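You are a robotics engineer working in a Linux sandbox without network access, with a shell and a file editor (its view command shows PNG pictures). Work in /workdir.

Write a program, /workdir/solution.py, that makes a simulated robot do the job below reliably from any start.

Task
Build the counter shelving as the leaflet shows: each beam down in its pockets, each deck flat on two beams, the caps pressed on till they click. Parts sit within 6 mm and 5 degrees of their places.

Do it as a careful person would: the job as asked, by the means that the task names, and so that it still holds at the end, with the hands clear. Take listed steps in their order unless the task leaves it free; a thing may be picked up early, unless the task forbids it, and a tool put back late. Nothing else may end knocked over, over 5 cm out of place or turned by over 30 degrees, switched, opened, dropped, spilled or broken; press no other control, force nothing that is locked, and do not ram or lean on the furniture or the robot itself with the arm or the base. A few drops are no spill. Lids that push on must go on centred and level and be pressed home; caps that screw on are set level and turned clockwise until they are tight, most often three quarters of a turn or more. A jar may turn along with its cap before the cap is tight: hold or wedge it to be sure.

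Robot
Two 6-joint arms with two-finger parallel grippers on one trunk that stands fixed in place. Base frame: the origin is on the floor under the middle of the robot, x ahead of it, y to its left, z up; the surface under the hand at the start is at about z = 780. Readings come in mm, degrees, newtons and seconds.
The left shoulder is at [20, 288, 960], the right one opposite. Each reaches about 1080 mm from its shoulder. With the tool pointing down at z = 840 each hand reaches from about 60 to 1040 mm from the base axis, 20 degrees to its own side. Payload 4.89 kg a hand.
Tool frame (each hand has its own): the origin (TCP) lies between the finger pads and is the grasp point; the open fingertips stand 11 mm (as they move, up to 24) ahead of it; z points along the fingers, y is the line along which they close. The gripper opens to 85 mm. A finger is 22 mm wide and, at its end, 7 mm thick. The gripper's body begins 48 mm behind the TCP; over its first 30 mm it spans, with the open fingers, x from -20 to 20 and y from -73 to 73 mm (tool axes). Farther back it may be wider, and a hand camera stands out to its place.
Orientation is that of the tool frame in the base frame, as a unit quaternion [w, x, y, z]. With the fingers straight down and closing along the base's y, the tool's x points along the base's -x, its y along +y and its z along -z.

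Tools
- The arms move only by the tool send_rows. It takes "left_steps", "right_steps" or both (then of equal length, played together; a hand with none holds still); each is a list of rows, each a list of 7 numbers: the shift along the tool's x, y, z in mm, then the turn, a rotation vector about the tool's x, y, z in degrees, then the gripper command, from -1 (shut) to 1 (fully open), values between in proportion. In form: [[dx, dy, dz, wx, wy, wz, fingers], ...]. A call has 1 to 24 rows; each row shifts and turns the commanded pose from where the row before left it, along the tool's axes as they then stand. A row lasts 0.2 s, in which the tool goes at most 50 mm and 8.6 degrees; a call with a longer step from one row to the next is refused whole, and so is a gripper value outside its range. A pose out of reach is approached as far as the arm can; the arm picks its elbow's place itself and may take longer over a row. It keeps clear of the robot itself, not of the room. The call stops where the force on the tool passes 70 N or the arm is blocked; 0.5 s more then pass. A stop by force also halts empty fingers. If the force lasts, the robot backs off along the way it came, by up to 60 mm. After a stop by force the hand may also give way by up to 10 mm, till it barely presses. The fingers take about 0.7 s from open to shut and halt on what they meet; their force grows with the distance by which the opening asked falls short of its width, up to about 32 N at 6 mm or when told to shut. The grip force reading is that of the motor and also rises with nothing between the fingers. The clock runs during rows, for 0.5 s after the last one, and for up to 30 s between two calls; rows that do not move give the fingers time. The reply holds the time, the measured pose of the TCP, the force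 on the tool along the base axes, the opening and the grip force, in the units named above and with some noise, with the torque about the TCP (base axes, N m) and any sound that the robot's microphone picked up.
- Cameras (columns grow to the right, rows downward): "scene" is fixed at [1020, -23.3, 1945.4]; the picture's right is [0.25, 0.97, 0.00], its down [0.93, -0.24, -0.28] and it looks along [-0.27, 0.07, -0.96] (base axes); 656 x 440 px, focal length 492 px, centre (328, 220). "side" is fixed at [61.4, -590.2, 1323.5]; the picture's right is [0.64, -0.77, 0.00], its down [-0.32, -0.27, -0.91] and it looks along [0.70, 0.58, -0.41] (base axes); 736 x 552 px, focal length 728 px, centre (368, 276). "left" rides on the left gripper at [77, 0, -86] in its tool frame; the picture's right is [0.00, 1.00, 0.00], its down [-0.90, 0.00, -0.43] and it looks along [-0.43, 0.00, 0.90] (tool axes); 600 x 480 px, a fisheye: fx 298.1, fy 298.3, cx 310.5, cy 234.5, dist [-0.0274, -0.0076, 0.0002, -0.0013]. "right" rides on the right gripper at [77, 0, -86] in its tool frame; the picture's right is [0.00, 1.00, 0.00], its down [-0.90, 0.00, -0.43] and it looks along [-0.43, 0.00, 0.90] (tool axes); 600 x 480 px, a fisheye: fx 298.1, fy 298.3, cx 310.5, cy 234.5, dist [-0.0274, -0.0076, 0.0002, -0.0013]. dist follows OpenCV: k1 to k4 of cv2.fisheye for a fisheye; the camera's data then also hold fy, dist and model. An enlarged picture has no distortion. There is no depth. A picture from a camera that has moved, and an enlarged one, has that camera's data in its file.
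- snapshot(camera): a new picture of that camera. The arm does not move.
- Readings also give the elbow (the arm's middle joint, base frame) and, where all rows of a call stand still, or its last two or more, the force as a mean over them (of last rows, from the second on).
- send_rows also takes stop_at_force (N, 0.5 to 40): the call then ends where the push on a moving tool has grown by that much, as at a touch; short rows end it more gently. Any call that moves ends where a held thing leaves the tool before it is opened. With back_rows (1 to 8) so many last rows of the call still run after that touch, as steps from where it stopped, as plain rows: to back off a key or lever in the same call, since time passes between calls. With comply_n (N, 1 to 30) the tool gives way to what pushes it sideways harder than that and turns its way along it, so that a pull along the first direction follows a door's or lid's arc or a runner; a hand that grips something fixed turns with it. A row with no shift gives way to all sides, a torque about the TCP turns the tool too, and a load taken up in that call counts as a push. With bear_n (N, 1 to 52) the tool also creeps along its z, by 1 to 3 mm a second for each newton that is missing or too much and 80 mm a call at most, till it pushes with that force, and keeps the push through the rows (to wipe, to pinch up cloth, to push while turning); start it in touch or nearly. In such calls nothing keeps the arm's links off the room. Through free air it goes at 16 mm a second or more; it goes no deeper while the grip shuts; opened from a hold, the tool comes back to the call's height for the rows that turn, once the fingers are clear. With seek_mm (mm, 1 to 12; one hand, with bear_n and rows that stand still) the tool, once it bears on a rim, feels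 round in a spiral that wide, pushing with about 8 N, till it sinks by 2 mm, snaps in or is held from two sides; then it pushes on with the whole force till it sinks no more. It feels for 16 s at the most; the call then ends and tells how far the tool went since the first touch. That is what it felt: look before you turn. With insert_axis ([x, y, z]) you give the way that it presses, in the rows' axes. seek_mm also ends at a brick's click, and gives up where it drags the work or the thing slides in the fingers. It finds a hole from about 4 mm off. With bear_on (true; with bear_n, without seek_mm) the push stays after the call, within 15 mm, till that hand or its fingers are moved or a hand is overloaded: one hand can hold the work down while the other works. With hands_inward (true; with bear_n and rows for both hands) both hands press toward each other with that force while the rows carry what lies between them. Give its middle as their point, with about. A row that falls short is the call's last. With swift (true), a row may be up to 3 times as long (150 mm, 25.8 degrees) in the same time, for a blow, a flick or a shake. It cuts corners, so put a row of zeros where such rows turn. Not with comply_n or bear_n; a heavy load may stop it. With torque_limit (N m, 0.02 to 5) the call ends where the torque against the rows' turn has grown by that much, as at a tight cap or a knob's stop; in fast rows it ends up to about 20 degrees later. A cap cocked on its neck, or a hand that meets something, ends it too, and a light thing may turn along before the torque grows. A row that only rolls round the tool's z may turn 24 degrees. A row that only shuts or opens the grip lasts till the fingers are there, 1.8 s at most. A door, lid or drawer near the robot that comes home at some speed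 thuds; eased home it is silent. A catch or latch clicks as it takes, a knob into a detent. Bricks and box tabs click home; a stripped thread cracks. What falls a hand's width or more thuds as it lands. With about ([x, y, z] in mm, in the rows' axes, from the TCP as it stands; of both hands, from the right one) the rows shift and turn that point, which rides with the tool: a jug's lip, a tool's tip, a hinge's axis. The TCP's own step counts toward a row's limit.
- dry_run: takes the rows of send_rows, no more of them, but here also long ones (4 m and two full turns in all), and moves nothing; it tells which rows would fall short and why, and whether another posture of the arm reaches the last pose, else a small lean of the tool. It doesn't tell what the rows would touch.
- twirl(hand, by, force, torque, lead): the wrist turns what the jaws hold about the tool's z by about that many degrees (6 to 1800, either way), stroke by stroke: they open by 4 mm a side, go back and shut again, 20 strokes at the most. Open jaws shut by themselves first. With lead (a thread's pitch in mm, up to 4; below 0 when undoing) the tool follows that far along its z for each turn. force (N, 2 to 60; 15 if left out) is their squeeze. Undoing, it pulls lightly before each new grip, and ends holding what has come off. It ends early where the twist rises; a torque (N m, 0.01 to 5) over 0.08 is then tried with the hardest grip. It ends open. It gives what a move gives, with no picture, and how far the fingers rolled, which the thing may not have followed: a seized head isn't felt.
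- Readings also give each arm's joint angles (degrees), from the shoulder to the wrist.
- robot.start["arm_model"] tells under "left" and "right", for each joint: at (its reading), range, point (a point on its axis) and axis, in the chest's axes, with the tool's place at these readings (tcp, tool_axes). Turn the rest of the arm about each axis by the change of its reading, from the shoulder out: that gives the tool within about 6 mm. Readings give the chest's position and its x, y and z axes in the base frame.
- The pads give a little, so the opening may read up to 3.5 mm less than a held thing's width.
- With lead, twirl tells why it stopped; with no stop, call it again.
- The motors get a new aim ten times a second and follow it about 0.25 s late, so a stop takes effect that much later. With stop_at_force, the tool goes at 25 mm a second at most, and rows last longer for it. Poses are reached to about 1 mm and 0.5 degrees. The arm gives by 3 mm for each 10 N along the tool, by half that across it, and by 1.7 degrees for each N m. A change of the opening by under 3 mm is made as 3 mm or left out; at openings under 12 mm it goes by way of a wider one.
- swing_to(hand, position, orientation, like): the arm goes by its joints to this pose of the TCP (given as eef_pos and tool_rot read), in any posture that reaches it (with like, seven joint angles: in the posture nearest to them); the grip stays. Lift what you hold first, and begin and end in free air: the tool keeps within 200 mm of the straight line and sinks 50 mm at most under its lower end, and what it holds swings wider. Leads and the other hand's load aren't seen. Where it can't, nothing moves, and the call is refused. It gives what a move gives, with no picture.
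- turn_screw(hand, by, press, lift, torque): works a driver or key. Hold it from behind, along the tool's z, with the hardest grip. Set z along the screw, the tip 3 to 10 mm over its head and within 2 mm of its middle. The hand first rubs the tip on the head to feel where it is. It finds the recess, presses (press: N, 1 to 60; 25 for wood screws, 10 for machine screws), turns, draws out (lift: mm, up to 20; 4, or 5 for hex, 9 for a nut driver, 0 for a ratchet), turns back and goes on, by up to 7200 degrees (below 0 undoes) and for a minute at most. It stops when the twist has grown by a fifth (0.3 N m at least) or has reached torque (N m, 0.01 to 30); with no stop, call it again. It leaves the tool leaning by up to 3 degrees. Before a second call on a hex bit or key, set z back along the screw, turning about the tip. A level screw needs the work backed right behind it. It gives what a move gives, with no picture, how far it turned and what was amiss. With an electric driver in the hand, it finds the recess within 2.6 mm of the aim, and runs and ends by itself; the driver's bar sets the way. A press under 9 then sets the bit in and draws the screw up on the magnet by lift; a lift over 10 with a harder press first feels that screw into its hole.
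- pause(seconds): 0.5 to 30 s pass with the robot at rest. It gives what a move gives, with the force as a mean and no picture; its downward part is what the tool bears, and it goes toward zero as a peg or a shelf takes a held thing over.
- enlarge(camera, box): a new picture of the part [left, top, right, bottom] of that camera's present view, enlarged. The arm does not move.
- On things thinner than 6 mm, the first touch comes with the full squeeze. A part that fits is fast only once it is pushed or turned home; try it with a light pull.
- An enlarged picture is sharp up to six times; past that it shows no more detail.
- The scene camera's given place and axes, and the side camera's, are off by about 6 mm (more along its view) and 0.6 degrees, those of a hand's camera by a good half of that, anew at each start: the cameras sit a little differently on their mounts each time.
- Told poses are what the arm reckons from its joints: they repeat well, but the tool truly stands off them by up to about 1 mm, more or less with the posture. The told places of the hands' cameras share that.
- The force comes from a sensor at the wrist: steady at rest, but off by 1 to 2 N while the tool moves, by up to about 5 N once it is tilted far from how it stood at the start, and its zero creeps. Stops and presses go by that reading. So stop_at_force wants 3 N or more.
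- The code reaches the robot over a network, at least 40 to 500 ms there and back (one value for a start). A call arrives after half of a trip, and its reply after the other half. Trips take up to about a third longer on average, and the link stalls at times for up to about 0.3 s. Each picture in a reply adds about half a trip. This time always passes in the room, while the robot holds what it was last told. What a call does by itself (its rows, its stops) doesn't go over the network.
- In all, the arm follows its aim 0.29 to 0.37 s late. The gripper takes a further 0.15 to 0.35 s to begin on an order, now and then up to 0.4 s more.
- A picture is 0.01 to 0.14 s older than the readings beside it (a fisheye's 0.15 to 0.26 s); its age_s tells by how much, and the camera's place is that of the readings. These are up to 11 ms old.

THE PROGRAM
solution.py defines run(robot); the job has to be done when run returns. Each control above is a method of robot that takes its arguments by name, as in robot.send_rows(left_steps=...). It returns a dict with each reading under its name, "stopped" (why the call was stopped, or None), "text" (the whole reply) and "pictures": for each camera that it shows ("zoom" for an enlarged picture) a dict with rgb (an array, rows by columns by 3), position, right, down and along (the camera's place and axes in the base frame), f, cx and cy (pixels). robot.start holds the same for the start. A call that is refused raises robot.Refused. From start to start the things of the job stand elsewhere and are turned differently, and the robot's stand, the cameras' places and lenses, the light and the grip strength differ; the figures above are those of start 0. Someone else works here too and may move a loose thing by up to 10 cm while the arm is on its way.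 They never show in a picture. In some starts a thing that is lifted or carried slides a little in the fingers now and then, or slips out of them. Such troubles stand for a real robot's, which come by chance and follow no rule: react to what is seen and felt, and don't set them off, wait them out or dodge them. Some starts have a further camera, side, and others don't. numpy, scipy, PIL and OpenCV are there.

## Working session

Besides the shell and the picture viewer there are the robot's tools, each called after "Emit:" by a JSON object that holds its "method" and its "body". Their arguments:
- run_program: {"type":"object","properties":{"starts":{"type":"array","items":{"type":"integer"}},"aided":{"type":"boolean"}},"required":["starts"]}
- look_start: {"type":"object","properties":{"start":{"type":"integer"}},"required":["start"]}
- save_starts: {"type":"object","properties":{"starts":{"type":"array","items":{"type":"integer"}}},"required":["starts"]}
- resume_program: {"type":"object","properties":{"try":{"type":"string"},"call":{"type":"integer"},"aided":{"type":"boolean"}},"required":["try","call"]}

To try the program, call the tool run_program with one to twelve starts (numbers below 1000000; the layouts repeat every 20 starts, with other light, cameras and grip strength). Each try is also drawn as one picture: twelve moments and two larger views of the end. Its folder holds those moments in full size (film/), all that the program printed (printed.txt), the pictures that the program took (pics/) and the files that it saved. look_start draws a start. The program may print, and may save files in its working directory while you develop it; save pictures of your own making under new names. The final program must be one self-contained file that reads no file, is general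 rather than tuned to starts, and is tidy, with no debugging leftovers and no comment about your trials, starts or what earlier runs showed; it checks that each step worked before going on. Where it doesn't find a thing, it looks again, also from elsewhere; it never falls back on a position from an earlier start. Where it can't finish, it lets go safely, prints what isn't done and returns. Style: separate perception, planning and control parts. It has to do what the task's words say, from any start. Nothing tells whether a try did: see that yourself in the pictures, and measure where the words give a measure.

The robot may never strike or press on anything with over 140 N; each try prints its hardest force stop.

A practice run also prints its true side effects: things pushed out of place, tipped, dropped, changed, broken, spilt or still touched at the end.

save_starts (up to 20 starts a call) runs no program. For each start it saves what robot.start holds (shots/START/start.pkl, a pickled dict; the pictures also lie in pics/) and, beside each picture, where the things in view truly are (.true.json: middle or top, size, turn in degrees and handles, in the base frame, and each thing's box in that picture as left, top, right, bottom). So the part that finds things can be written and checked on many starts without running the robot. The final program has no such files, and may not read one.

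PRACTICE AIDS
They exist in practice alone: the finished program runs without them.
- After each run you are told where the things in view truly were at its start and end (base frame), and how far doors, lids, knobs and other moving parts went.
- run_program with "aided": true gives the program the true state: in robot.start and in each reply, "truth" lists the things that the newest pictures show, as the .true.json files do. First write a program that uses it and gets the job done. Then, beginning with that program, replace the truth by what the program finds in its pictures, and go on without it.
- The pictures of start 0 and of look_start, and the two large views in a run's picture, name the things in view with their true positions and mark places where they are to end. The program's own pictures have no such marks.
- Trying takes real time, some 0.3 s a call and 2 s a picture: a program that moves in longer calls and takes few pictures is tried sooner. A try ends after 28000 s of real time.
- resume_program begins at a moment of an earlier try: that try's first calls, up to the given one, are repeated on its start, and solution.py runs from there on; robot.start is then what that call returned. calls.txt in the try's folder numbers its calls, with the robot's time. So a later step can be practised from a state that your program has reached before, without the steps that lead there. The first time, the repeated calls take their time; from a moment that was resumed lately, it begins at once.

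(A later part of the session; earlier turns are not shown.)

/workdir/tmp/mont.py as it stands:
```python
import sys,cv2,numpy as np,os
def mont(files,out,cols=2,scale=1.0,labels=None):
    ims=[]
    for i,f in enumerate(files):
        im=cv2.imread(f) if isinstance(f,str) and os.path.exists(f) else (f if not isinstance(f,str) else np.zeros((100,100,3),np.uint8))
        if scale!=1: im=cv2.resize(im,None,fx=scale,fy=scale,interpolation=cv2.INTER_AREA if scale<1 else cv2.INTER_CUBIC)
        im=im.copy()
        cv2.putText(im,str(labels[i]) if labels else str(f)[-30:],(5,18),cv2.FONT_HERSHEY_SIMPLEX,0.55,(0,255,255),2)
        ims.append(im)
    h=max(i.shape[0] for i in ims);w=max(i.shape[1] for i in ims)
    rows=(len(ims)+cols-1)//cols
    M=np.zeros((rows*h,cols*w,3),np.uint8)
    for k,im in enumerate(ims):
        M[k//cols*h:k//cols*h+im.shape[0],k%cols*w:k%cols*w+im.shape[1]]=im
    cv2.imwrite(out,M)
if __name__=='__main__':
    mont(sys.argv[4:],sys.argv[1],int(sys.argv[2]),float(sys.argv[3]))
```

```bash
cd /workdir/runs; d=$(ls -d 0*/ | tail -1); cat $d/log.txt; ls $d/pics; python3 ../tmp/mont.py ../tmp/m1.png 3 0.8 $d/pics/*zoom.png
```

```text
c1 p0 t84 q [7.32 78.9 24.6 136.5 54.4 138.2] 21.3
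c2 p0 t86 True
c2 p0 t86 f [0.80 -0.40 -1.40]
c3 p0 t89    reply stopped in row 9 (right hand): the force on the tool changed by as much as was asked; the commanded pose now lies on the row's line, as far along as the tool got []
c3 p0 t89 stopped in row 9 (right hand): the force on the tool changed by as much as was asked; the commanded pose now lies on the row's line, as far along as the tool got [0.17 -0.16 -0.06] [1.30 -0.70 -0.50] time_s: 89.3
left_eef_pos: [400.2, 450.8, 1149.8]
left_tool_rot: [0.003, 0.0, 1.0, 0.0]
left_ft_force: [0.4, -0.5, 0.0]
left_wrist_torque: [0.08, 0.07, 0.01]
left_grip_width: 85.2
left_gripper_force: 0.0
left_joint angles: [-28.4, -24.5, 0.0, 107.9, 83.7, 89.9, -28.4]
left_elbow: [-92.1, 329.9, 1347.1]
right_eef_pos: [1006.5, -21.6, 820.0]
right_tool_rot: [-0.203, 0.793, 0.46, 0.344]
right_ft_force: [1.3, -0.7, -0.5]
right_wrist_torque: [0.25, 0.03, 0.08]
right_grip_width: 0.0
right_gripper_force: 24.3
right_joint angles: [7.2, 80.7, 0.0, 23.8, 137.2, 54.0, 137.9]
right_elbow: [475.0, -360.1, 1029.0]
right joints allow a turn about the tool's z of: [30.0, -310.0]
chest position: [0.0, 0.0, 959.9]
chest axes: [[1.0, 0.0, 0.0], [0.0, 1.0, 0.0], [0.0, 0.0, 1.0]]
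stopped in row 9 (right hand): the force on the tool changed by as much as was asked; the commanded pose now lies on the row's line, as far along as the tool got
c4 p0 t91 [0.17 -0.16 0.04] [0.80 -1.20 -1.00]
c6 p1 t93 None [-1.83 -40.1 0.34] [1.20 -0.60 -1.40] [0.23 0.09 0.10]
c8 p2 t96 None [-4.53 -79.4 0.54] [0.60 -0.30 -1.30] [0.16 0.04 0.03]
c10 p3 t99 None [-6.13 -119.9 1.14] [0.50 -0.20 -0.60] [0.22 0.03 0.04]
c12 p4 t101 None [-8.33 -159.8 2.14] [1.10 0.10 0.00] [0.15 0.12 0.07]
044_zoom.json
044_zoom.png
051_zoom.json
051_zoom.png
054_zoom.json
054_zoom.png
056_zoom.json
056_zoom.png
059_zoom.json
059_zoom.png
061_zoom.json
061_zoom.png
```

```bash
cd /workdir && ls -la src tmp runs | head -120 && wc -l src/*
```

```text
runs:
total 132
drwxr-xr-x 33 agent agent 4096 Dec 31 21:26 .
drwxr-xr-x  9 agent agent 4096 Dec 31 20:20 ..
drwxr-xr-x  4 agent agent 4096 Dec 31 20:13 002_start0
drwxr-xr-x  3 agent agent 4096 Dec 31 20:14 003_start7
drwxr-xr-x  4 agent agent 4096 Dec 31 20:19 005_start0
drwxr-xr-x  4 agent agent 4096 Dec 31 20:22 006_start0
drwxr-xr-x  4 agent agent 4096 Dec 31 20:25 007_start0
drwxr-xr-x  4 agent agent 4096 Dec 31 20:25 007_start19
drwxr-xr-x  4 agent agent 4096 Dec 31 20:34 008_start0
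drwxr-xr-x  4 agent agent 4096 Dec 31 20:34 008_start7
drwxr-xr-x  4 agent agent 4096 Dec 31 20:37 009_start0
drwxr-xr-x  4 agent agent 4096 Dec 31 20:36 009_start1
drwxr-xr-x  4 agent agent 4096 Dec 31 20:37 009_start2
drwxr-xr-x  4 agent agent 4096 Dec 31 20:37 009_start3
drwxr-xr-x  4 agent agent 4096 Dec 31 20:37 009_start4
drwxr-xr-x  4 agent agent 4096 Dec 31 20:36 009_start5
drwxr-xr-x  4 agent agent 4096 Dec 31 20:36 009_start6
drwxr-xr-x  4 agent agent 4096 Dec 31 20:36 009_start7
drwxr-xr-x  4 agent agent 4096 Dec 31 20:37 009_start8
drwxr-xr-x  4 agent agent 4096 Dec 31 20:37 009_start9
drwxr-xr-x  4 agent agent 4096 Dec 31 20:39 010_start10
drwxr-xr-x  4 agent agent 4096 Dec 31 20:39 010_start11
drwxr-xr-x  4 agent agent 4096 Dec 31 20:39 010_start12
drwxr-xr-x  4 agent agent 4096 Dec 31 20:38 010_start13
drwxr-xr-x  4 agent agent 4096 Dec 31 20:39 010_start14
drwxr-xr-x  4 agent agent 4096 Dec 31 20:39 010_start15
drwxr-xr-x  4 agent agent 4096 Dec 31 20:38 010_start16
drwxr-xr-x  4 agent agent 4096 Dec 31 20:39 010_start17
drwxr-xr-x  4 agent agent 4096 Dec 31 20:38 010_start18
drwxr-xr-x  4 agent agent 4096 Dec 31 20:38 010_start19
drwxr-xr-x  4 agent agent 4096 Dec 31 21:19 011_start0
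drwxr-xr-x  4 agent agent 4096 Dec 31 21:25 012_start0
drwxr-xr-x  4 agent agent 4096 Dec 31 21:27 013_start0

src:
total 116
drwxr-xr-x 2 agent agent  4096 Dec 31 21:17 .
drwxr-xr-x 9 agent agent  4096 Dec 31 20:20 ..
-rw-r--r-- 1 agent agent  1737 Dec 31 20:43 a_geometry.py
-rw-r--r-- 1 agent agent  3347 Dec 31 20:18 b_kinematics.py
-rw-r--r-- 1 agent agent 15589 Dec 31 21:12 c_shapes.py
-rw-r--r-- 1 agent agent  5115 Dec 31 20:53 d_camera.py
-rw-r--r-- 1 agent agent  9886 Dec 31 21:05 e_fit.py
-rw-r--r-- 1 agent agent 16576 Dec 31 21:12 f_find.py
-rw-r--r-- 1 agent agent  6433 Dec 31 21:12 g_paths.py
-rw-r--r-- 1 agent agent 13869 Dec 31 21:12 h_plans.py
-rw-r--r-- 1 agent agent  2349 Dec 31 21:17 i_views.py
-rw-r--r-- 1 agent agent  5606 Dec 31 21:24 k_arm.py
-rw-r--r-- 1 agent agent  5361 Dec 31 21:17 m_watch.py

tmp:
total 15912
drwxr-xr-x 3 agent agent    4096 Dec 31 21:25 .
drwxr-xr-x 9 agent agent    4096 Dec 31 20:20 ..
-rw-r--r-- 1 agent agent    1716 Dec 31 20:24 ba0.py
-rw-r--r-- 1 agent agent    3154 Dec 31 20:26 ba1.py
-rwxr-xr-x 1 agent agent     170 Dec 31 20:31 build.sh
drwxr-xr-x 2 agent agent    4096 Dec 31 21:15 cal
-rw-r--r-- 1 agent agent     702 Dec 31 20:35 chk.py
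-rw-r--r-- 1 agent agent    4968 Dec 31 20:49 data.py
-rw-r--r-- 1 agent agent    2760 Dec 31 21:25 dev.py
-rw-r--r-- 1 agent agent    1401 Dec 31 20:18 e1.py
-rw-r--r-- 1 agent agent    1037 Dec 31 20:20 e2.py
-rw-r--r-- 1 agent agent     809 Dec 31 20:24 e3.py
-rw-r--r-- 1 agent agent    1719 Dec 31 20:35 e4.py
-rw-r--r-- 1 agent agent     984 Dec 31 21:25 e5.py
-rw-r--r-- 1 agent agent    2554 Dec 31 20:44 epi.pkl
-rw-r--r-- 1 agent agent    2059 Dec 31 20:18 exp_base.py
-rw-r--r-- 1 agent agent    1243 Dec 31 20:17 kin0.py
-rw-r--r-- 1 agent agent   85851 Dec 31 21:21 lib.py
-rwxr-xr-x 1 agent agent     132 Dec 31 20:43 lib.sh
-rw-r--r-- 1 agent agent 1502954 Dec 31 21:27 m1.png
-rw-r--r-- 1 agent agent 4062466 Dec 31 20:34 m2.png
-rw-r--r-- 1 agent agent 4574570 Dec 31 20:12 m3.png
-rw-r--r-- 1 agent agent 2863533 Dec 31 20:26 m_007_start0.png
-rw-r--r-- 1 agent agent 3008709 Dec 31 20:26 m_007_start19.png
-rw-r--r-- 1 agent agent     916 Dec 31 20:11 mont.py
-rw-r--r-- 1 agent agent    2854 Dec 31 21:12 plan0.py
-rw-r--r-- 1 agent agent     599 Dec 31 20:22 t1.py
-rw-r--r-- 1 agent agent    1775 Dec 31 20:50 t10.py
-rw-r--r-- 1 agent agent    2064 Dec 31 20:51 t11.py
-rw-r--r-- 1 agent agent    1193 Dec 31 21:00 t12.py
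-rw-r--r-- 1 agent agent    1039 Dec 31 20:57 t13.py
-rw-r--r-- 1 agent agent     680 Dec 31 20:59 t14.py
-rw-r--r-- 1 agent agent     639 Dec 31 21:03 t15.py
-rw-r--r-- 1 agent agent     900 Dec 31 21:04 t16.py
-rw-r--r-- 1 agent agent     780 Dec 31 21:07 t17.py
-rw-r--r-- 1 agent agent     516 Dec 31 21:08 t18.py
-rw-r--r-- 1 agent agent    1384 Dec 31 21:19 t19.py
-rw-r--r-- 1 agent agent     396 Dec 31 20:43 t2.py
-rw-r--r-- 1 agent agent    1499 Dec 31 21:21 t20.py
-rw-r--r-- 1 agent agent     803 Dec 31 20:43 t3.py
-rw-r--r-- 1 agent agent     462 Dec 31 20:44 t4.py
-rw-r--r-- 1 agent agent    2694 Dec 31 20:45 t5.py
-rw-r--r-- 1 agent agent     946 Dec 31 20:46 t6.py
-rw-r--r-- 1 agent agent     716 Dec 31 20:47 t7.py
-rw-r--r-- 1 agent agent     636 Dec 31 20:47 t8.py
-rw-r--r-- 1 agent agent    2436 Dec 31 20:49 t9.py
-rw-r--r-- 1 agent agent    1351 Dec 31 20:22 v1.py
-rw-r--r-- 1 agent agent     895 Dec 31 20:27 v2.py
-rw-r--r-- 1 agent agent     996 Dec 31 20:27 v3.py
-rw-r--r-- 1 agent agent    1661 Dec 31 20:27 v4.py
-rwxr-xr-x 1 agent agent     135 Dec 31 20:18 x.sh
   75 src/a_geometry.py
   66 src/b_kinematics.py
  328 src/c_shapes.py
  114 src/d_camera.py
  177 src/e_fit.py
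  307 src/f_find.py
  139 src/g_paths.py
  275 src/h_plans.py
   40 src/i_views.py
  132 src/k_arm.py
  105 src/m_watch.py
 1758 total
```

```bash
cd /workdir && cat src/a_geometry.py src/b_kinematics.py src/c_shapes.py
```

```text
import copy
import functools
import itertools
import math

import cv2
import numpy as np
from scipy import ndimage, optimize, sparse, spatial
from scipy.spatial.transform import Rotation

X, Y, Z = np.eye(3)


def unit(v):
    v = np.asarray(v, float)
    return v / max(np.linalg.norm(v), 1e-12)


def rot(axis, degrees):
    return rot_vec(unit(axis) * degrees)


def rot_vec(degrees):
    return cv2.Rodrigues(np.radians(np.asarray(degrees, float)))[0]


def turn_of(matrix):
    """Rotation vector of a matrix, in degrees."""
    return np.degrees(Rotation.from_matrix(matrix).as_rotvec())


def angle_between(a, b):
    return math.degrees(math.acos(np.clip(np.dot(unit(a), unit(b)), -1, 1)))


def pose(position=(0, 0, 0), rotation=None):
    T = np.eye(4)
    T[:3, 3] = position
    if rotation is not None:
        T[:3, :3] = rotation
    return T


def inv(T):
    return pose(-T[:3, :3].T @ T[:3, 3], T[:3, :3].T)


def apply(T, points):
    return np.asarray(points, float) @ T[:3, :3].T + T[:3, 3]


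def shifted(T, shift):
    return pose(T[:3, 3] + shift, T[:3, :3])


def axes_zy(z, y):
    """Rotation whose z is given and whose y lies nearest to the given one."""
    z = unit(z)
    x = unit(np.cross(y, z))
    return np.column_stack([x, np.cross(z, x), z])


def blend(A, B, t):
    turn = turn_of(A[:3, :3].T @ B[:3, :3])
    return pose(A[:3, 3] + t * (B[:3, 3] - A[:3, 3]), A[:3, :3] @ rot_vec(t * turn))


def gap(A, B):
    """Distance in mm and angle in degrees between two poses."""
    cosine = (np.trace(A[:3, :3].T @ B[:3, :3]) - 1) / 2
    return float(np.linalg.norm(A[:3, 3] - B[:3, 3])), math.degrees(math.acos(np.clip(cosine, -1, 1)))


def wrap(degrees):
    return (degrees + 180.0) % 360.0 - 180.0


# ---------------------------------------------------------------- arm kinematics

class Kinematics:
    """Closed-form model of one arm. The left arm is the right one's mirror image."""

    UPPER, FORE, OFFSET, WRIST, HAND = 425.0, 392.0, 134.0, 100.0, 242.0
    LOW = np.array([-168.0, -93.0, 6.0, -63.0, -167.0, -172.0])
    HIGH = np.array([168.0, 110.0, 161.0, 270.0, 167.0, 172.0])

    def __init__(self, side, start):
        self.flip = np.array([1.0, 1.0 if side == "right" else -1.0, 1.0])
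        self.base = (np.array(start["arm_model"][side]["point"][0]) + start["chest position"]) * self.flip

    def chain(self, q):
        """Tool pose, and the joint points with the directions n (pitch axes) and k (wrist link)."""
        a, b, c, d, e, f = np.radians(q)
        u, n = np.array([math.cos(a), math.sin(a), 0.0]), np.array([-math.sin(a), math.cos(a), 0.0])
        t = b + c - d + math.pi / 2
        elbow = self.base + self.UPPER * (math.sin(b) * u + math.cos(b) * Z)
        wrist = elbow + self.FORE * (math.sin(b + c) * u + math.cos(b + c) * Z)
        k = math.sin(t) * u + math.cos(t) * Z
        across = math.cos(t) * u - math.sin(t) * Z
        flange = wrist + self.OFFSET * n + self.WRIST * k
        z = math.cos(e) * n + math.sin(e) * across
        side = math.cos(e) * across - math.sin(e) * n
        x, y = -math.cos(f) * k - math.sin(f) * side, math.sin(f) * k - math.cos(f) * side
        m = self.flip
        T = pose((flange + self.HAND * z) * m, np.column_stack([x * m, y * m * m[1], z * m]))
        return T, [v * m for v in (self.base, elbow, wrist, flange, n, k)]

    def forward(self, q):
        return self.chain(q)[0]

    def inverse(self, T):
        """The joint angles (up to two wrist postures) that reach a tool pose."""
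        m = self.flip
        p, x, z = T[:3, 3] * m, T[:3, 0] * m, T[:3, 2] * m
        dx, dy, dz = p - self.HAND * z - self.base
        if dx * dx + dy * dy < (self.OFFSET + 20) ** 2:
            return []
        r = math.sqrt(dx * dx + dy * dy - self.OFFSET ** 2)
        a = math.atan2(dy, dx) - math.atan2(self.OFFSET, r)
        u, n = np.array([math.cos(a), math.sin(a), 0.0]), np.array([-math.sin(a), math.cos(a), 0.0])
        found = []
        for sign in (1.0, -1.0):
            e = sign * math.acos(np.clip(z @ n, -1, 1))
            t = math.atan2(-z[2] * sign, (z @ u) * sign)
            ru, rz = r - self.WRIST * math.sin(t), dz - self.WRIST * math.cos(t)
            cosine = (ru * ru + rz * rz - self.UPPER ** 2 - self.FORE ** 2) / (2 * self.UPPER * self.FORE)
            if abs(cosine) > 1:
                continue
            c = math.acos(cosine)
            b = math.atan2(ru, rz) - math.atan2(self.FORE * math.sin(c), self.UPPER + self.FORE * cosine)
            k = math.sin(t) * u + math.cos(t) * Z
            side = math.cos(e) * (math.cos(t) * u - math.sin(t) * Z) - math.sin(e) * n
            q = np.degrees([a, b, c, b + c + math.pi / 2 - t, e, math.atan2(-x @ side, -x @ k)])
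            q[3] = (q[3] + 76.5) % 360 - 76.5
            if np.all(q >= self.LOW) and np.all(q <= self.HIGH):
                found.append(q)
        return found

    def nearest(self, T, q):
        """The solution that the arm slides into from the posture q, or None."""
        return next((s for s in self.inverse(T) if s[4] * q[4] > 0), None)


# ---------------------------------------------------------------- shapes (mm)

CORNER_SIGNS = np.array(list(itertools.product((-1, 1), repeat=3)), float)
FACE_CORNERS = [(0, 1, 3, 2), (4, 6, 7, 5), (0, 4, 5, 1), (2, 3, 7, 6), (0, 2, 6, 4), (1, 5, 7, 3)]

# What sets a surface off from its surroundings, as weights on log red, green and blue.
ANY = np.zeros(3)
LIGHT = np.ones(3) / 3
DARK = -LIGHT
TEAL = np.array([-1.0, 0.5, 0.5])
ORANGE = np.array([1.0, -0.5, -0.5]) * 0.6


def block(x, y, z):
    return np.array(list(itertools.product(sorted(x), sorted(y), sorted(z))), float)


def box(half_x, half_y, z):
    return block((-half_x, half_x), (-half_y, half_y), z)


def tapered(half_low, half_high, z):
    corners = box(1, 1, z)
    corners[0::2, :2] *= half_low
    corners[1::2, :2] *= half_high
    return corners


def planes_of(corners):
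    """Outward planes (normal, offset) of a six-sided piece."""
    faces = corners[FACE_CORNERS]
    normals = np.cross(faces[:, 2] - faces[:, 0], faces[:, 3] - faces[:, 1])
    normals /= np.linalg.norm(normals, axis=1, keepdims=True)
    middles = faces.mean(1)
    normals *= np.sign(((middles - corners.mean(0)) * normals).sum(1))[:, None]
    return np.column_stack([normals, (normals * middles).sum(1)])


def fill(corners, radius):
    """Spheres (x, y, z, r) that stand in for a box."""
    low, high = corners.min(0), corners.max(0)
    radius = min(radius, (high - low).min() / 2)
    rows = [np.linspace(a + radius, b - radius, 1 + math.ceil((b - a - 2 * radius) / max(1.2 * radius, 4.5) - 0.01))
            for a, b in zip(low, high)]
    return np.array([[*p, radius] for p in itertools.product(*rows)])


class Shape:
    """A rigid thing: solid pieces, and points on the edges that show in pictures.

    An edge point has a place, a tangent, the normals of its two faces, the way out of the
    surface and the surface's contrast. Outline points show only where one face is turned away."""

    def __init__(self, kind, solids, spacing=6.0, symmetries=None):
        self.kind, self.solids, self.spacing = kind, np.array(solids), spacing
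        self.planes = np.array([planes_of(c) for c in solids])
        self.symmetries = [pose(rotation=R) for R in symmetries or (np.eye(3), rot(Z, 180))]
        self.edges = np.zeros((0, 20))
        self.spheres, self.coloured = np.zeros((0, 4)), slice(None)

    def line(self, a, b, face, other, out, contrast, outline, detail=0.0):
        a, b = np.asarray(a, float), np.asarray(b, float)
        count = max(1, round(np.linalg.norm(b - a) / self.spacing))
        rows = [[*(a + (b - a) * (i + 0.5) / count), *unit(b - a), *face, *other, *unit(out), *contrast, outline, detail]
                for i in range(count)]
        self.edges = np.vstack([self.edges, rows])

    def outline(self, corners, contrast, shortest=3.5, without=(), creases=False):
        normals = planes_of(corners)[:, :3]
        for i, j in itertools.combinations(range(6), 2):
            ends = corners[sorted(set(FACE_CORNERS[i]) & set(FACE_CORNERS[j]))]
            if len(ends) == 2 and np.linalg.norm(ends[1] - ends[0]) >= shortest and not {i, j} & set(without):
                self.line(*ends, normals[i], normals[j], normals[i] + normals[j], contrast, True)
                if creases:
                    self.line(*ends, normals[i], normals[j], normals[i] + normals[j], ANY, False)

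    def patch(self, points, normal, contrast, detail=0.0, closed=True, hole=False):
        """The border of a flat patch; detail is its least size, for views too coarse to show it."""
        points = np.asarray(points, float)
        for a, b in list(zip(points, np.roll(points, -1, 0)))[:None if closed else -1]:
            out = np.cross(b - a, normal)
            out *= np.sign(out @ (a - points.mean(0))) * (-1 if hole else 1)
            self.line(a, b, normal, normal, out, contrast, False, detail)


POST_LENGTH, POCKET_FLOOR, POCKET_HEIGHT, LEVEL_PITCH = 250.0, 62.0, 18.0, 75.0
SOCKET_X, SOCKET_Y, SOCKET_DEPTH, PLATE_THICKNESS, MAT_THICKNESS = 40.0, 110.0, 34.0, 8.0, 8.0
BEAM_HEIGHT, DECK_CLEAT, CAP_HEIGHT, CAP_ROOF = 22.0, 7.0, 18.0, 3.0


def post_shape():
    """Origin in the middle, z toward the top end, x toward the pockets."""
    pockets = [block((10 * s, 22 * s), (-6, 6), (-67 + LEVEL_PITCH * k, -45 + LEVEL_PITCH * k))
               for k in range(3) for s in (-1, 1)]
    shape = Shape("post", [box(10, 7, (-125, 125))] + pockets, 7.0)
    shape.outline(box(10, 7, (-122.5, 122.5)), DARK, without=(4, 5))
    shape.outline(tapered((9, 6), (10, 7), (-125, -122.5)), DARK)
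    shape.outline(tapered((10, 7), (9, 6), (122.5, 125)), DARK)
    for pocket in pockets:
        shape.outline(pocket, ANY)
    for side, k in itertools.product((-1, 1), range(10)):
        z, y = -73.0 + 19 * k, 7.0 * side
        head = [(3.5 * math.sin(a), y, z - 3.5 * math.cos(a)) for a in np.radians([45, 135, 225, 315])]
        shape.patch(np.array(head) * [1.29, 1, 1.29] - [0, 0, 0.29 * z], side * Y, LIGHT, 5.0, closed=False)
        shape.line((-1.5, y, z - 7.6), (1.5, y, z - 7.6), side * Y, side * Y, -Z, LIGHT, False, 3.0)
    shape.spheres = np.vstack([fill(shape.solids[0], 7)] + [fill(p, 6) for p in pockets])
    shape.coloured = np.abs(shape.spheres[:, 0]) < 10
    return shape


def bar_shape():
    """A post's long edges alone."""
    shape = Shape("post", [box(10, 7, (-125, 125))], 12.0)
    shape.outline(box(10, 7, (-108, 108)), DARK, without=(4, 5))
    return shape


def beam_shape():
    """Origin in the middle, x along the beam, z up. The end tabs are flush with the underside."""
    tabs = [block((85.5 * s, 98.5 * s), (-1.5, 1.5), (-11, 8)) for s in (-1, 1)]
    shape = Shape("beam", [box(85.5, 4, (-11, 11))] + tabs, 5.0)
    shape.outline(box(85.4, 3.85, (-10.85, 10.85)), TEAL, without=(0, 1), creases=True)
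    for s, tab in zip((-1, 1), tabs):
        shape.outline(block((86 * s, 98.4 * s), (-1.4, 1.4), (-10.5, 8)), TEAL, 2.0, without=((1 - s) // 2,))
    shape.spheres = np.vstack([fill(shape.solids[0], 4)] + [fill(t, 1.5) for t in tabs])
    return shape


def deck_shape():
    """Origin in the middle of the plate's underside, x along the deck, z up."""
    plate, handle, cleats = box(84, 44, (0, 4)), box(2.5, 38, (4, 30)), box(70, 35, (-DECK_CLEAT, 0))
    shape = Shape("deck", [plate, handle, cleats], 7.0)
    shape.patch(plate[[1, 3, 7, 5]], Z, ANY)
    for s in (-1, 1):
        shape.line((2.4 * s, -32, 30), (2.4 * s, 32, 30), Z, Z, s * X, LIGHT, False)
        shape.line((2.5 * s, -38, 4), (2.5 * s, 38, 4), s * X, s * X, -Z, ANY, False)
    shape.spheres = np.vstack([fill(box(84, 44, (-2, 6)), 4), fill(handle, 2.5)])
    shape.coloured = shape.spheres[:, 2] > 26
    return shape


def cap_shape():
    """Origin in the middle, x along the long side, z toward the closed top."""
    shape = Shape("cap", [box(13, 10, (-9, 9))], 3.5)
    shape.outline(box(12.9, 9.9, (-9, 8.8)), ORANGE)
    shape.spheres = fill(shape.solids[0], 5)
    return shape


def base_shape():
    """Origin in the middle of the plate's top, y along the shelving."""
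    plate = box(67.3, 139.2, (-PLATE_THICKNESS, 0))
    sockets = [box(10.9, 13.9, (0, SOCKET_DEPTH)) + (SOCKET_X * i, SOCKET_Y * j, 0) for i in (-1, 1) for j in (-1, 1)]
    shape = Shape("base", [plate] + sockets, 5.0)
    for socket in sockets:
        middle = socket[1::2].mean(0)
        shape.patch(socket[[1, 3, 7, 5]], Z, LIGHT)
        shape.patch(box(9.3, 12.3, (0, 0))[[1, 3, 7, 5]] + middle, Z, LIGHT, 2.0, hole=True)
        shape.outline(socket, DARK, without=(5,))
    shape.spacing = 15.0
    shape.patch(plate[[1, 3, 7, 5]], Z, ANY)
    return shape


def tray_shape():
    """The U-shaped mat with its beam rails and post holders. Origin on its top, under the base."""
    front, bay, back, inner, outer = -62.0, 85.0, 278.0, 217.7, 440.0
    mats = [block((front, back), (s * inner, s * outer), (-MAT_THICKNESS, 0)) for s in (-1, 1)]
    mats.append(block((front, bay), (-inner, inner), (-MAT_THICKNESS, 0)))
    rails = [box(2, 60, (0, 8)) + (-42.5 + 33.06 * k + s * 7.3, -329.5, 0) for k in range(6) for s in (-1, 1)]
    holders = [box(13.5, 16.3, (0, 30)) + (x, y, 0) for x in (175, 242.5) for y in (-274.3, -374.2)]
    shape = Shape("tray", mats + rails + holders, 23.0, [np.eye(3)])
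    rim = [(front, -outer), (back, -outer), (back, -inner), (bay, -inner), (bay, inner), (back, inner), (back, outer), (front, outer)]
    for a, b in zip(rim, rim[1:] + rim[:1]):
        out = unit(np.cross((*np.subtract(b, a), 0), Z))
        for z, face in ((0, Z), (-MAT_THICKNESS, -Z)):
            shape.line((*a, z), (*b, z), face, out, out, 0.8 * TEAL + 0.3 * DARK, True)
    shape.spacing = 7.0
    for holder in holders:
        shape.outline(holder, ORANGE)
    return shape


STAND_HALF_WIDTH, STAND_PANEL, STAND_FOLD = 210.0, 299.0, rot(Y, -60.4)


def stand_shape():
    """The leaflet's stand. Origin in the middle of its fold, x along its foot plate."""
    panel = block((0, STAND_PANEL), (-STAND_HALF_WIDTH, STAND_HALF_WIDTH), (-3, 0)) @ STAND_FOLD.T + 2.5 * Z
    plate = block((0, 192), (-STAND_HALF_WIDTH, STAND_HALF_WIDTH), (-1, 3))
    gusset = np.array([(x, y, z) for pair in (((0, 0), (120, 208)), ((180, 0), (123, 208))) for y in (-1.5, 1.5) for x, z in pair])
    shape = Shape("stand", [panel, plate, gusset + 126 * Y, gusset - 126 * Y], 14.0, [np.eye(3)])
    shape.outline(panel, LIGHT)
    shape.outline(plate, LIGHT)
    return shape


POST, BAR, BEAM, DECK, CAP = post_shape(), bar_shape(), beam_shape(), deck_shape(), cap_shape()
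BASE, TRAY, STAND = base_shape(), tray_shape(), stand_shape()
MATS, FITTINGS = Shape("mats", TRAY.solids[:3]), Shape("fittings", TRAY.solids[3:])

MAX_OPENING = 85.0
CAMERA_MOUNT = pose((77, 0, -86), np.column_stack([Y, (-0.9027, 0, -0.4303), (-0.4303, 0, 0.9027)]))


def fingertip(opening):
    """How far the fingertips stand ahead of the TCP."""
    return 24.5 - 57.0 + math.sqrt(57.0 ** 2 - (opening / 2 - 5.2) ** 2) + 0.5 * opening / MAX_OPENING


def hand_blocks(opening):
    """The gripper's pieces, each with the radius of the spheres that fill it."""
    half, tip = opening / 2, fingertip(opening)
    elbow, elbow_z = 61 + 12 * math.sin(opening / MAX_OPENING * math.pi / 2), -61 - 0.3 * opening
    pieces = [(box(20, 42, (-100, -47)), 14), (block((-55, -30), (-17, 17), (-119, -81)), 12),
              (block((64, 97), (-15, 15), (-115, -82)), 14), (block((37, 68), (-6, 6), (-124, -102)), 6)]
    for s in (-1, 1):
        middle = (half + 29 + elbow) / 2
        pieces += [(block((-11, 11), (s * half, s * (half + 6.6)), (tip - 37.5, tip)), 3.3),
                   (block((-7.5, 7.5), (s * (half + 5), s * (half + 12.5)), (tip - 40, tip - 6)), 3.8),
                   (block((-19, 19), (s * (half + 1), s * (half + 30)), (tip - 54, tip - 38)), 8),
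                   (block((-15, 15), (s * (middle - 18), s * (middle + 4)), (elbow_z + 6, tip - 50)), 9),
                   (block((-15, 15), (s * 40, s * elbow), (elbow_z - 12, elbow_z + 12)), 10)]
    return pieces


@functools.lru_cache(None)
def hand_spheres(opening):
    body = [[0, 0, z, 39.0] for z in np.linspace(-125, -262, 8)] + [[0, 0, -108, 30.0]]
    return np.vstack([fill(c, r) for c, r in hand_blocks(opening)] + [body])


@functools.lru_cache(None)
def hand_shape(opening):
    """The gripper as something that hides things in pictures."""
    links = [block((-20, 20), (s * 6, s * (opening / 2 + 10)), (-50, fingertip(opening) - 38)) for s in (-1, 1)]
    return Shape("hand", [c for c, _ in hand_blocks(opening)] + links + [box(39, 39, (-300, -100))])


def finger_shape():
    """The edges of the wide open pads that the hand's own camera sees."""
    shape = Shape("fingers", [box(1, 1, (-60, -58))], 1.5)
    half, tip, back = 42.6, 11.1, -26.35
    for s in (-1, 1):
        rubber, inner, outer = s * half, s * (half + 1.31), s * (half + 6.43)
        for a, b, face, out, contrast in (
                ((11, inner, back + 2), (11, inner, back + 29), X, -s * Y, LIGHT),
                ((11, outer, back + 2), (11, outer, back + 20), X, s * Y, LIGHT),
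                ((7, inner + 0.5 * s, back), (7, inner + 3.5 * s, back), -Z, -X, LIGHT),
                ((7.5, inner, back), (10.7, inner, back), -Z, -s * Y, LIGHT),
                ((-11.1, rubber, back + 3), (-11.1, rubber, back + 28), -s * Y, -X, DARK),
                ((-6, rubber, tip), (6, rubber, tip), -s * Y, Z, DARK)):
            shape.line(a, b, face, face, out, contrast, False)
    return shape


class Thing:
    """A shape at a pose in the base frame."""

    def __init__(self, shape, T, score=1.0, support=0.0):
        self.shape, self.T, self.score, self.support, self.merit = shape, T, score, support, score

    @property
    def at(self):
        return self.T[:3, 3]

    def planes(self):
        normals = self.shape.planes[..., :3] @ self.T[:3, :3].T
        return np.concatenate([normals, self.shape.planes[..., 3:] + (normals @ self.at)[..., None]], -1)

    def corners(self):
        return apply(self.T, self.shape.solids.reshape(-1, 3))

    def spheres(self):
        return moved(self.T, self.shape.spheres)


def moved(T, spheres):
    return np.column_stack([apply(T, spheres[:, :3]), spheres[:, 3]])


class Solids:
    """Things merged for distance and line-of-sight questions."""

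    def __init__(self, things, clutter=None):
        self.clutter = clutter
        self.planes = np.concatenate([t.planes() for t in things]) if things else np.zeros((0, 6, 4))

    @staticmethod
    def distances(planes, points):
        d = (points @ planes[..., :3].reshape(-1, 3).T - planes[..., 3].ravel()).reshape(len(points), -1, 6)
        outside = np.maximum(d, 0)
        return np.sqrt(np.einsum("ijk,ijk->ij", outside, outside)) + np.minimum(d.max(2), 0)

    def near(self, points, reach):
        middle = (points.min(0) + points.max(0)) / 2
        reach += np.linalg.norm(points - middle, axis=1).max()
        return self.planes[self.distances(self.planes, middle[None])[0] < reach] if len(self.planes) else self.planes

    def clearance(self, spheres, enough=30.0):
        """Least distance between the spheres and the solids, counted up to enough."""
        enough = min(enough, self.clutter.clearance(spheres)) if self.clutter else enough
        planes = self.near(spheres[:, :3], spheres[:, 3].max() + max(enough, 0))
        if not len(planes):
            return enough
        return min(enough, float((self.distances(planes, spheres[:, :3]).min(1) - spheres[:, 3]).min()))

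    def gaps(self, spheres):
        """Distance of each sphere from the solids, counted up to 30."""
        planes = self.near(spheres[:, :3], 45.0)
        return self.distances(planes, spheres[:, :3]).min(1) - spheres[:, 3] if len(planes) else np.full(len(spheres), 30.0)

    def entry(self, eye, rays, skin=0.0):
        """At what multiple of each ray it first enters a solid that is shrunk by skin; infinite if never."""
        if not len(self.planes) or not len(rays):
            return np.full(len(rays), np.inf)
        normals = self.planes[..., :3].reshape(-1, 3)
        rate = rays @ normals.T
        rate[np.abs(rate) < 1e-9] = 1e-9
        t = (self.planes[..., 3].ravel() - skin - normals @ eye) / rate
        enter = np.where(rate < 0, t, 0).reshape(len(rays), -1, 6).max(2)
        leave = np.where(rate > 0, t, np.inf).reshape(len(rays), -1, 6).min(2)
        return np.where((enter > 0) & (enter < leave), enter, np.inf).min(1)

    def hide(self, eye, points):
        return self.entry(eye, points - eye, 0.4) < 1
```

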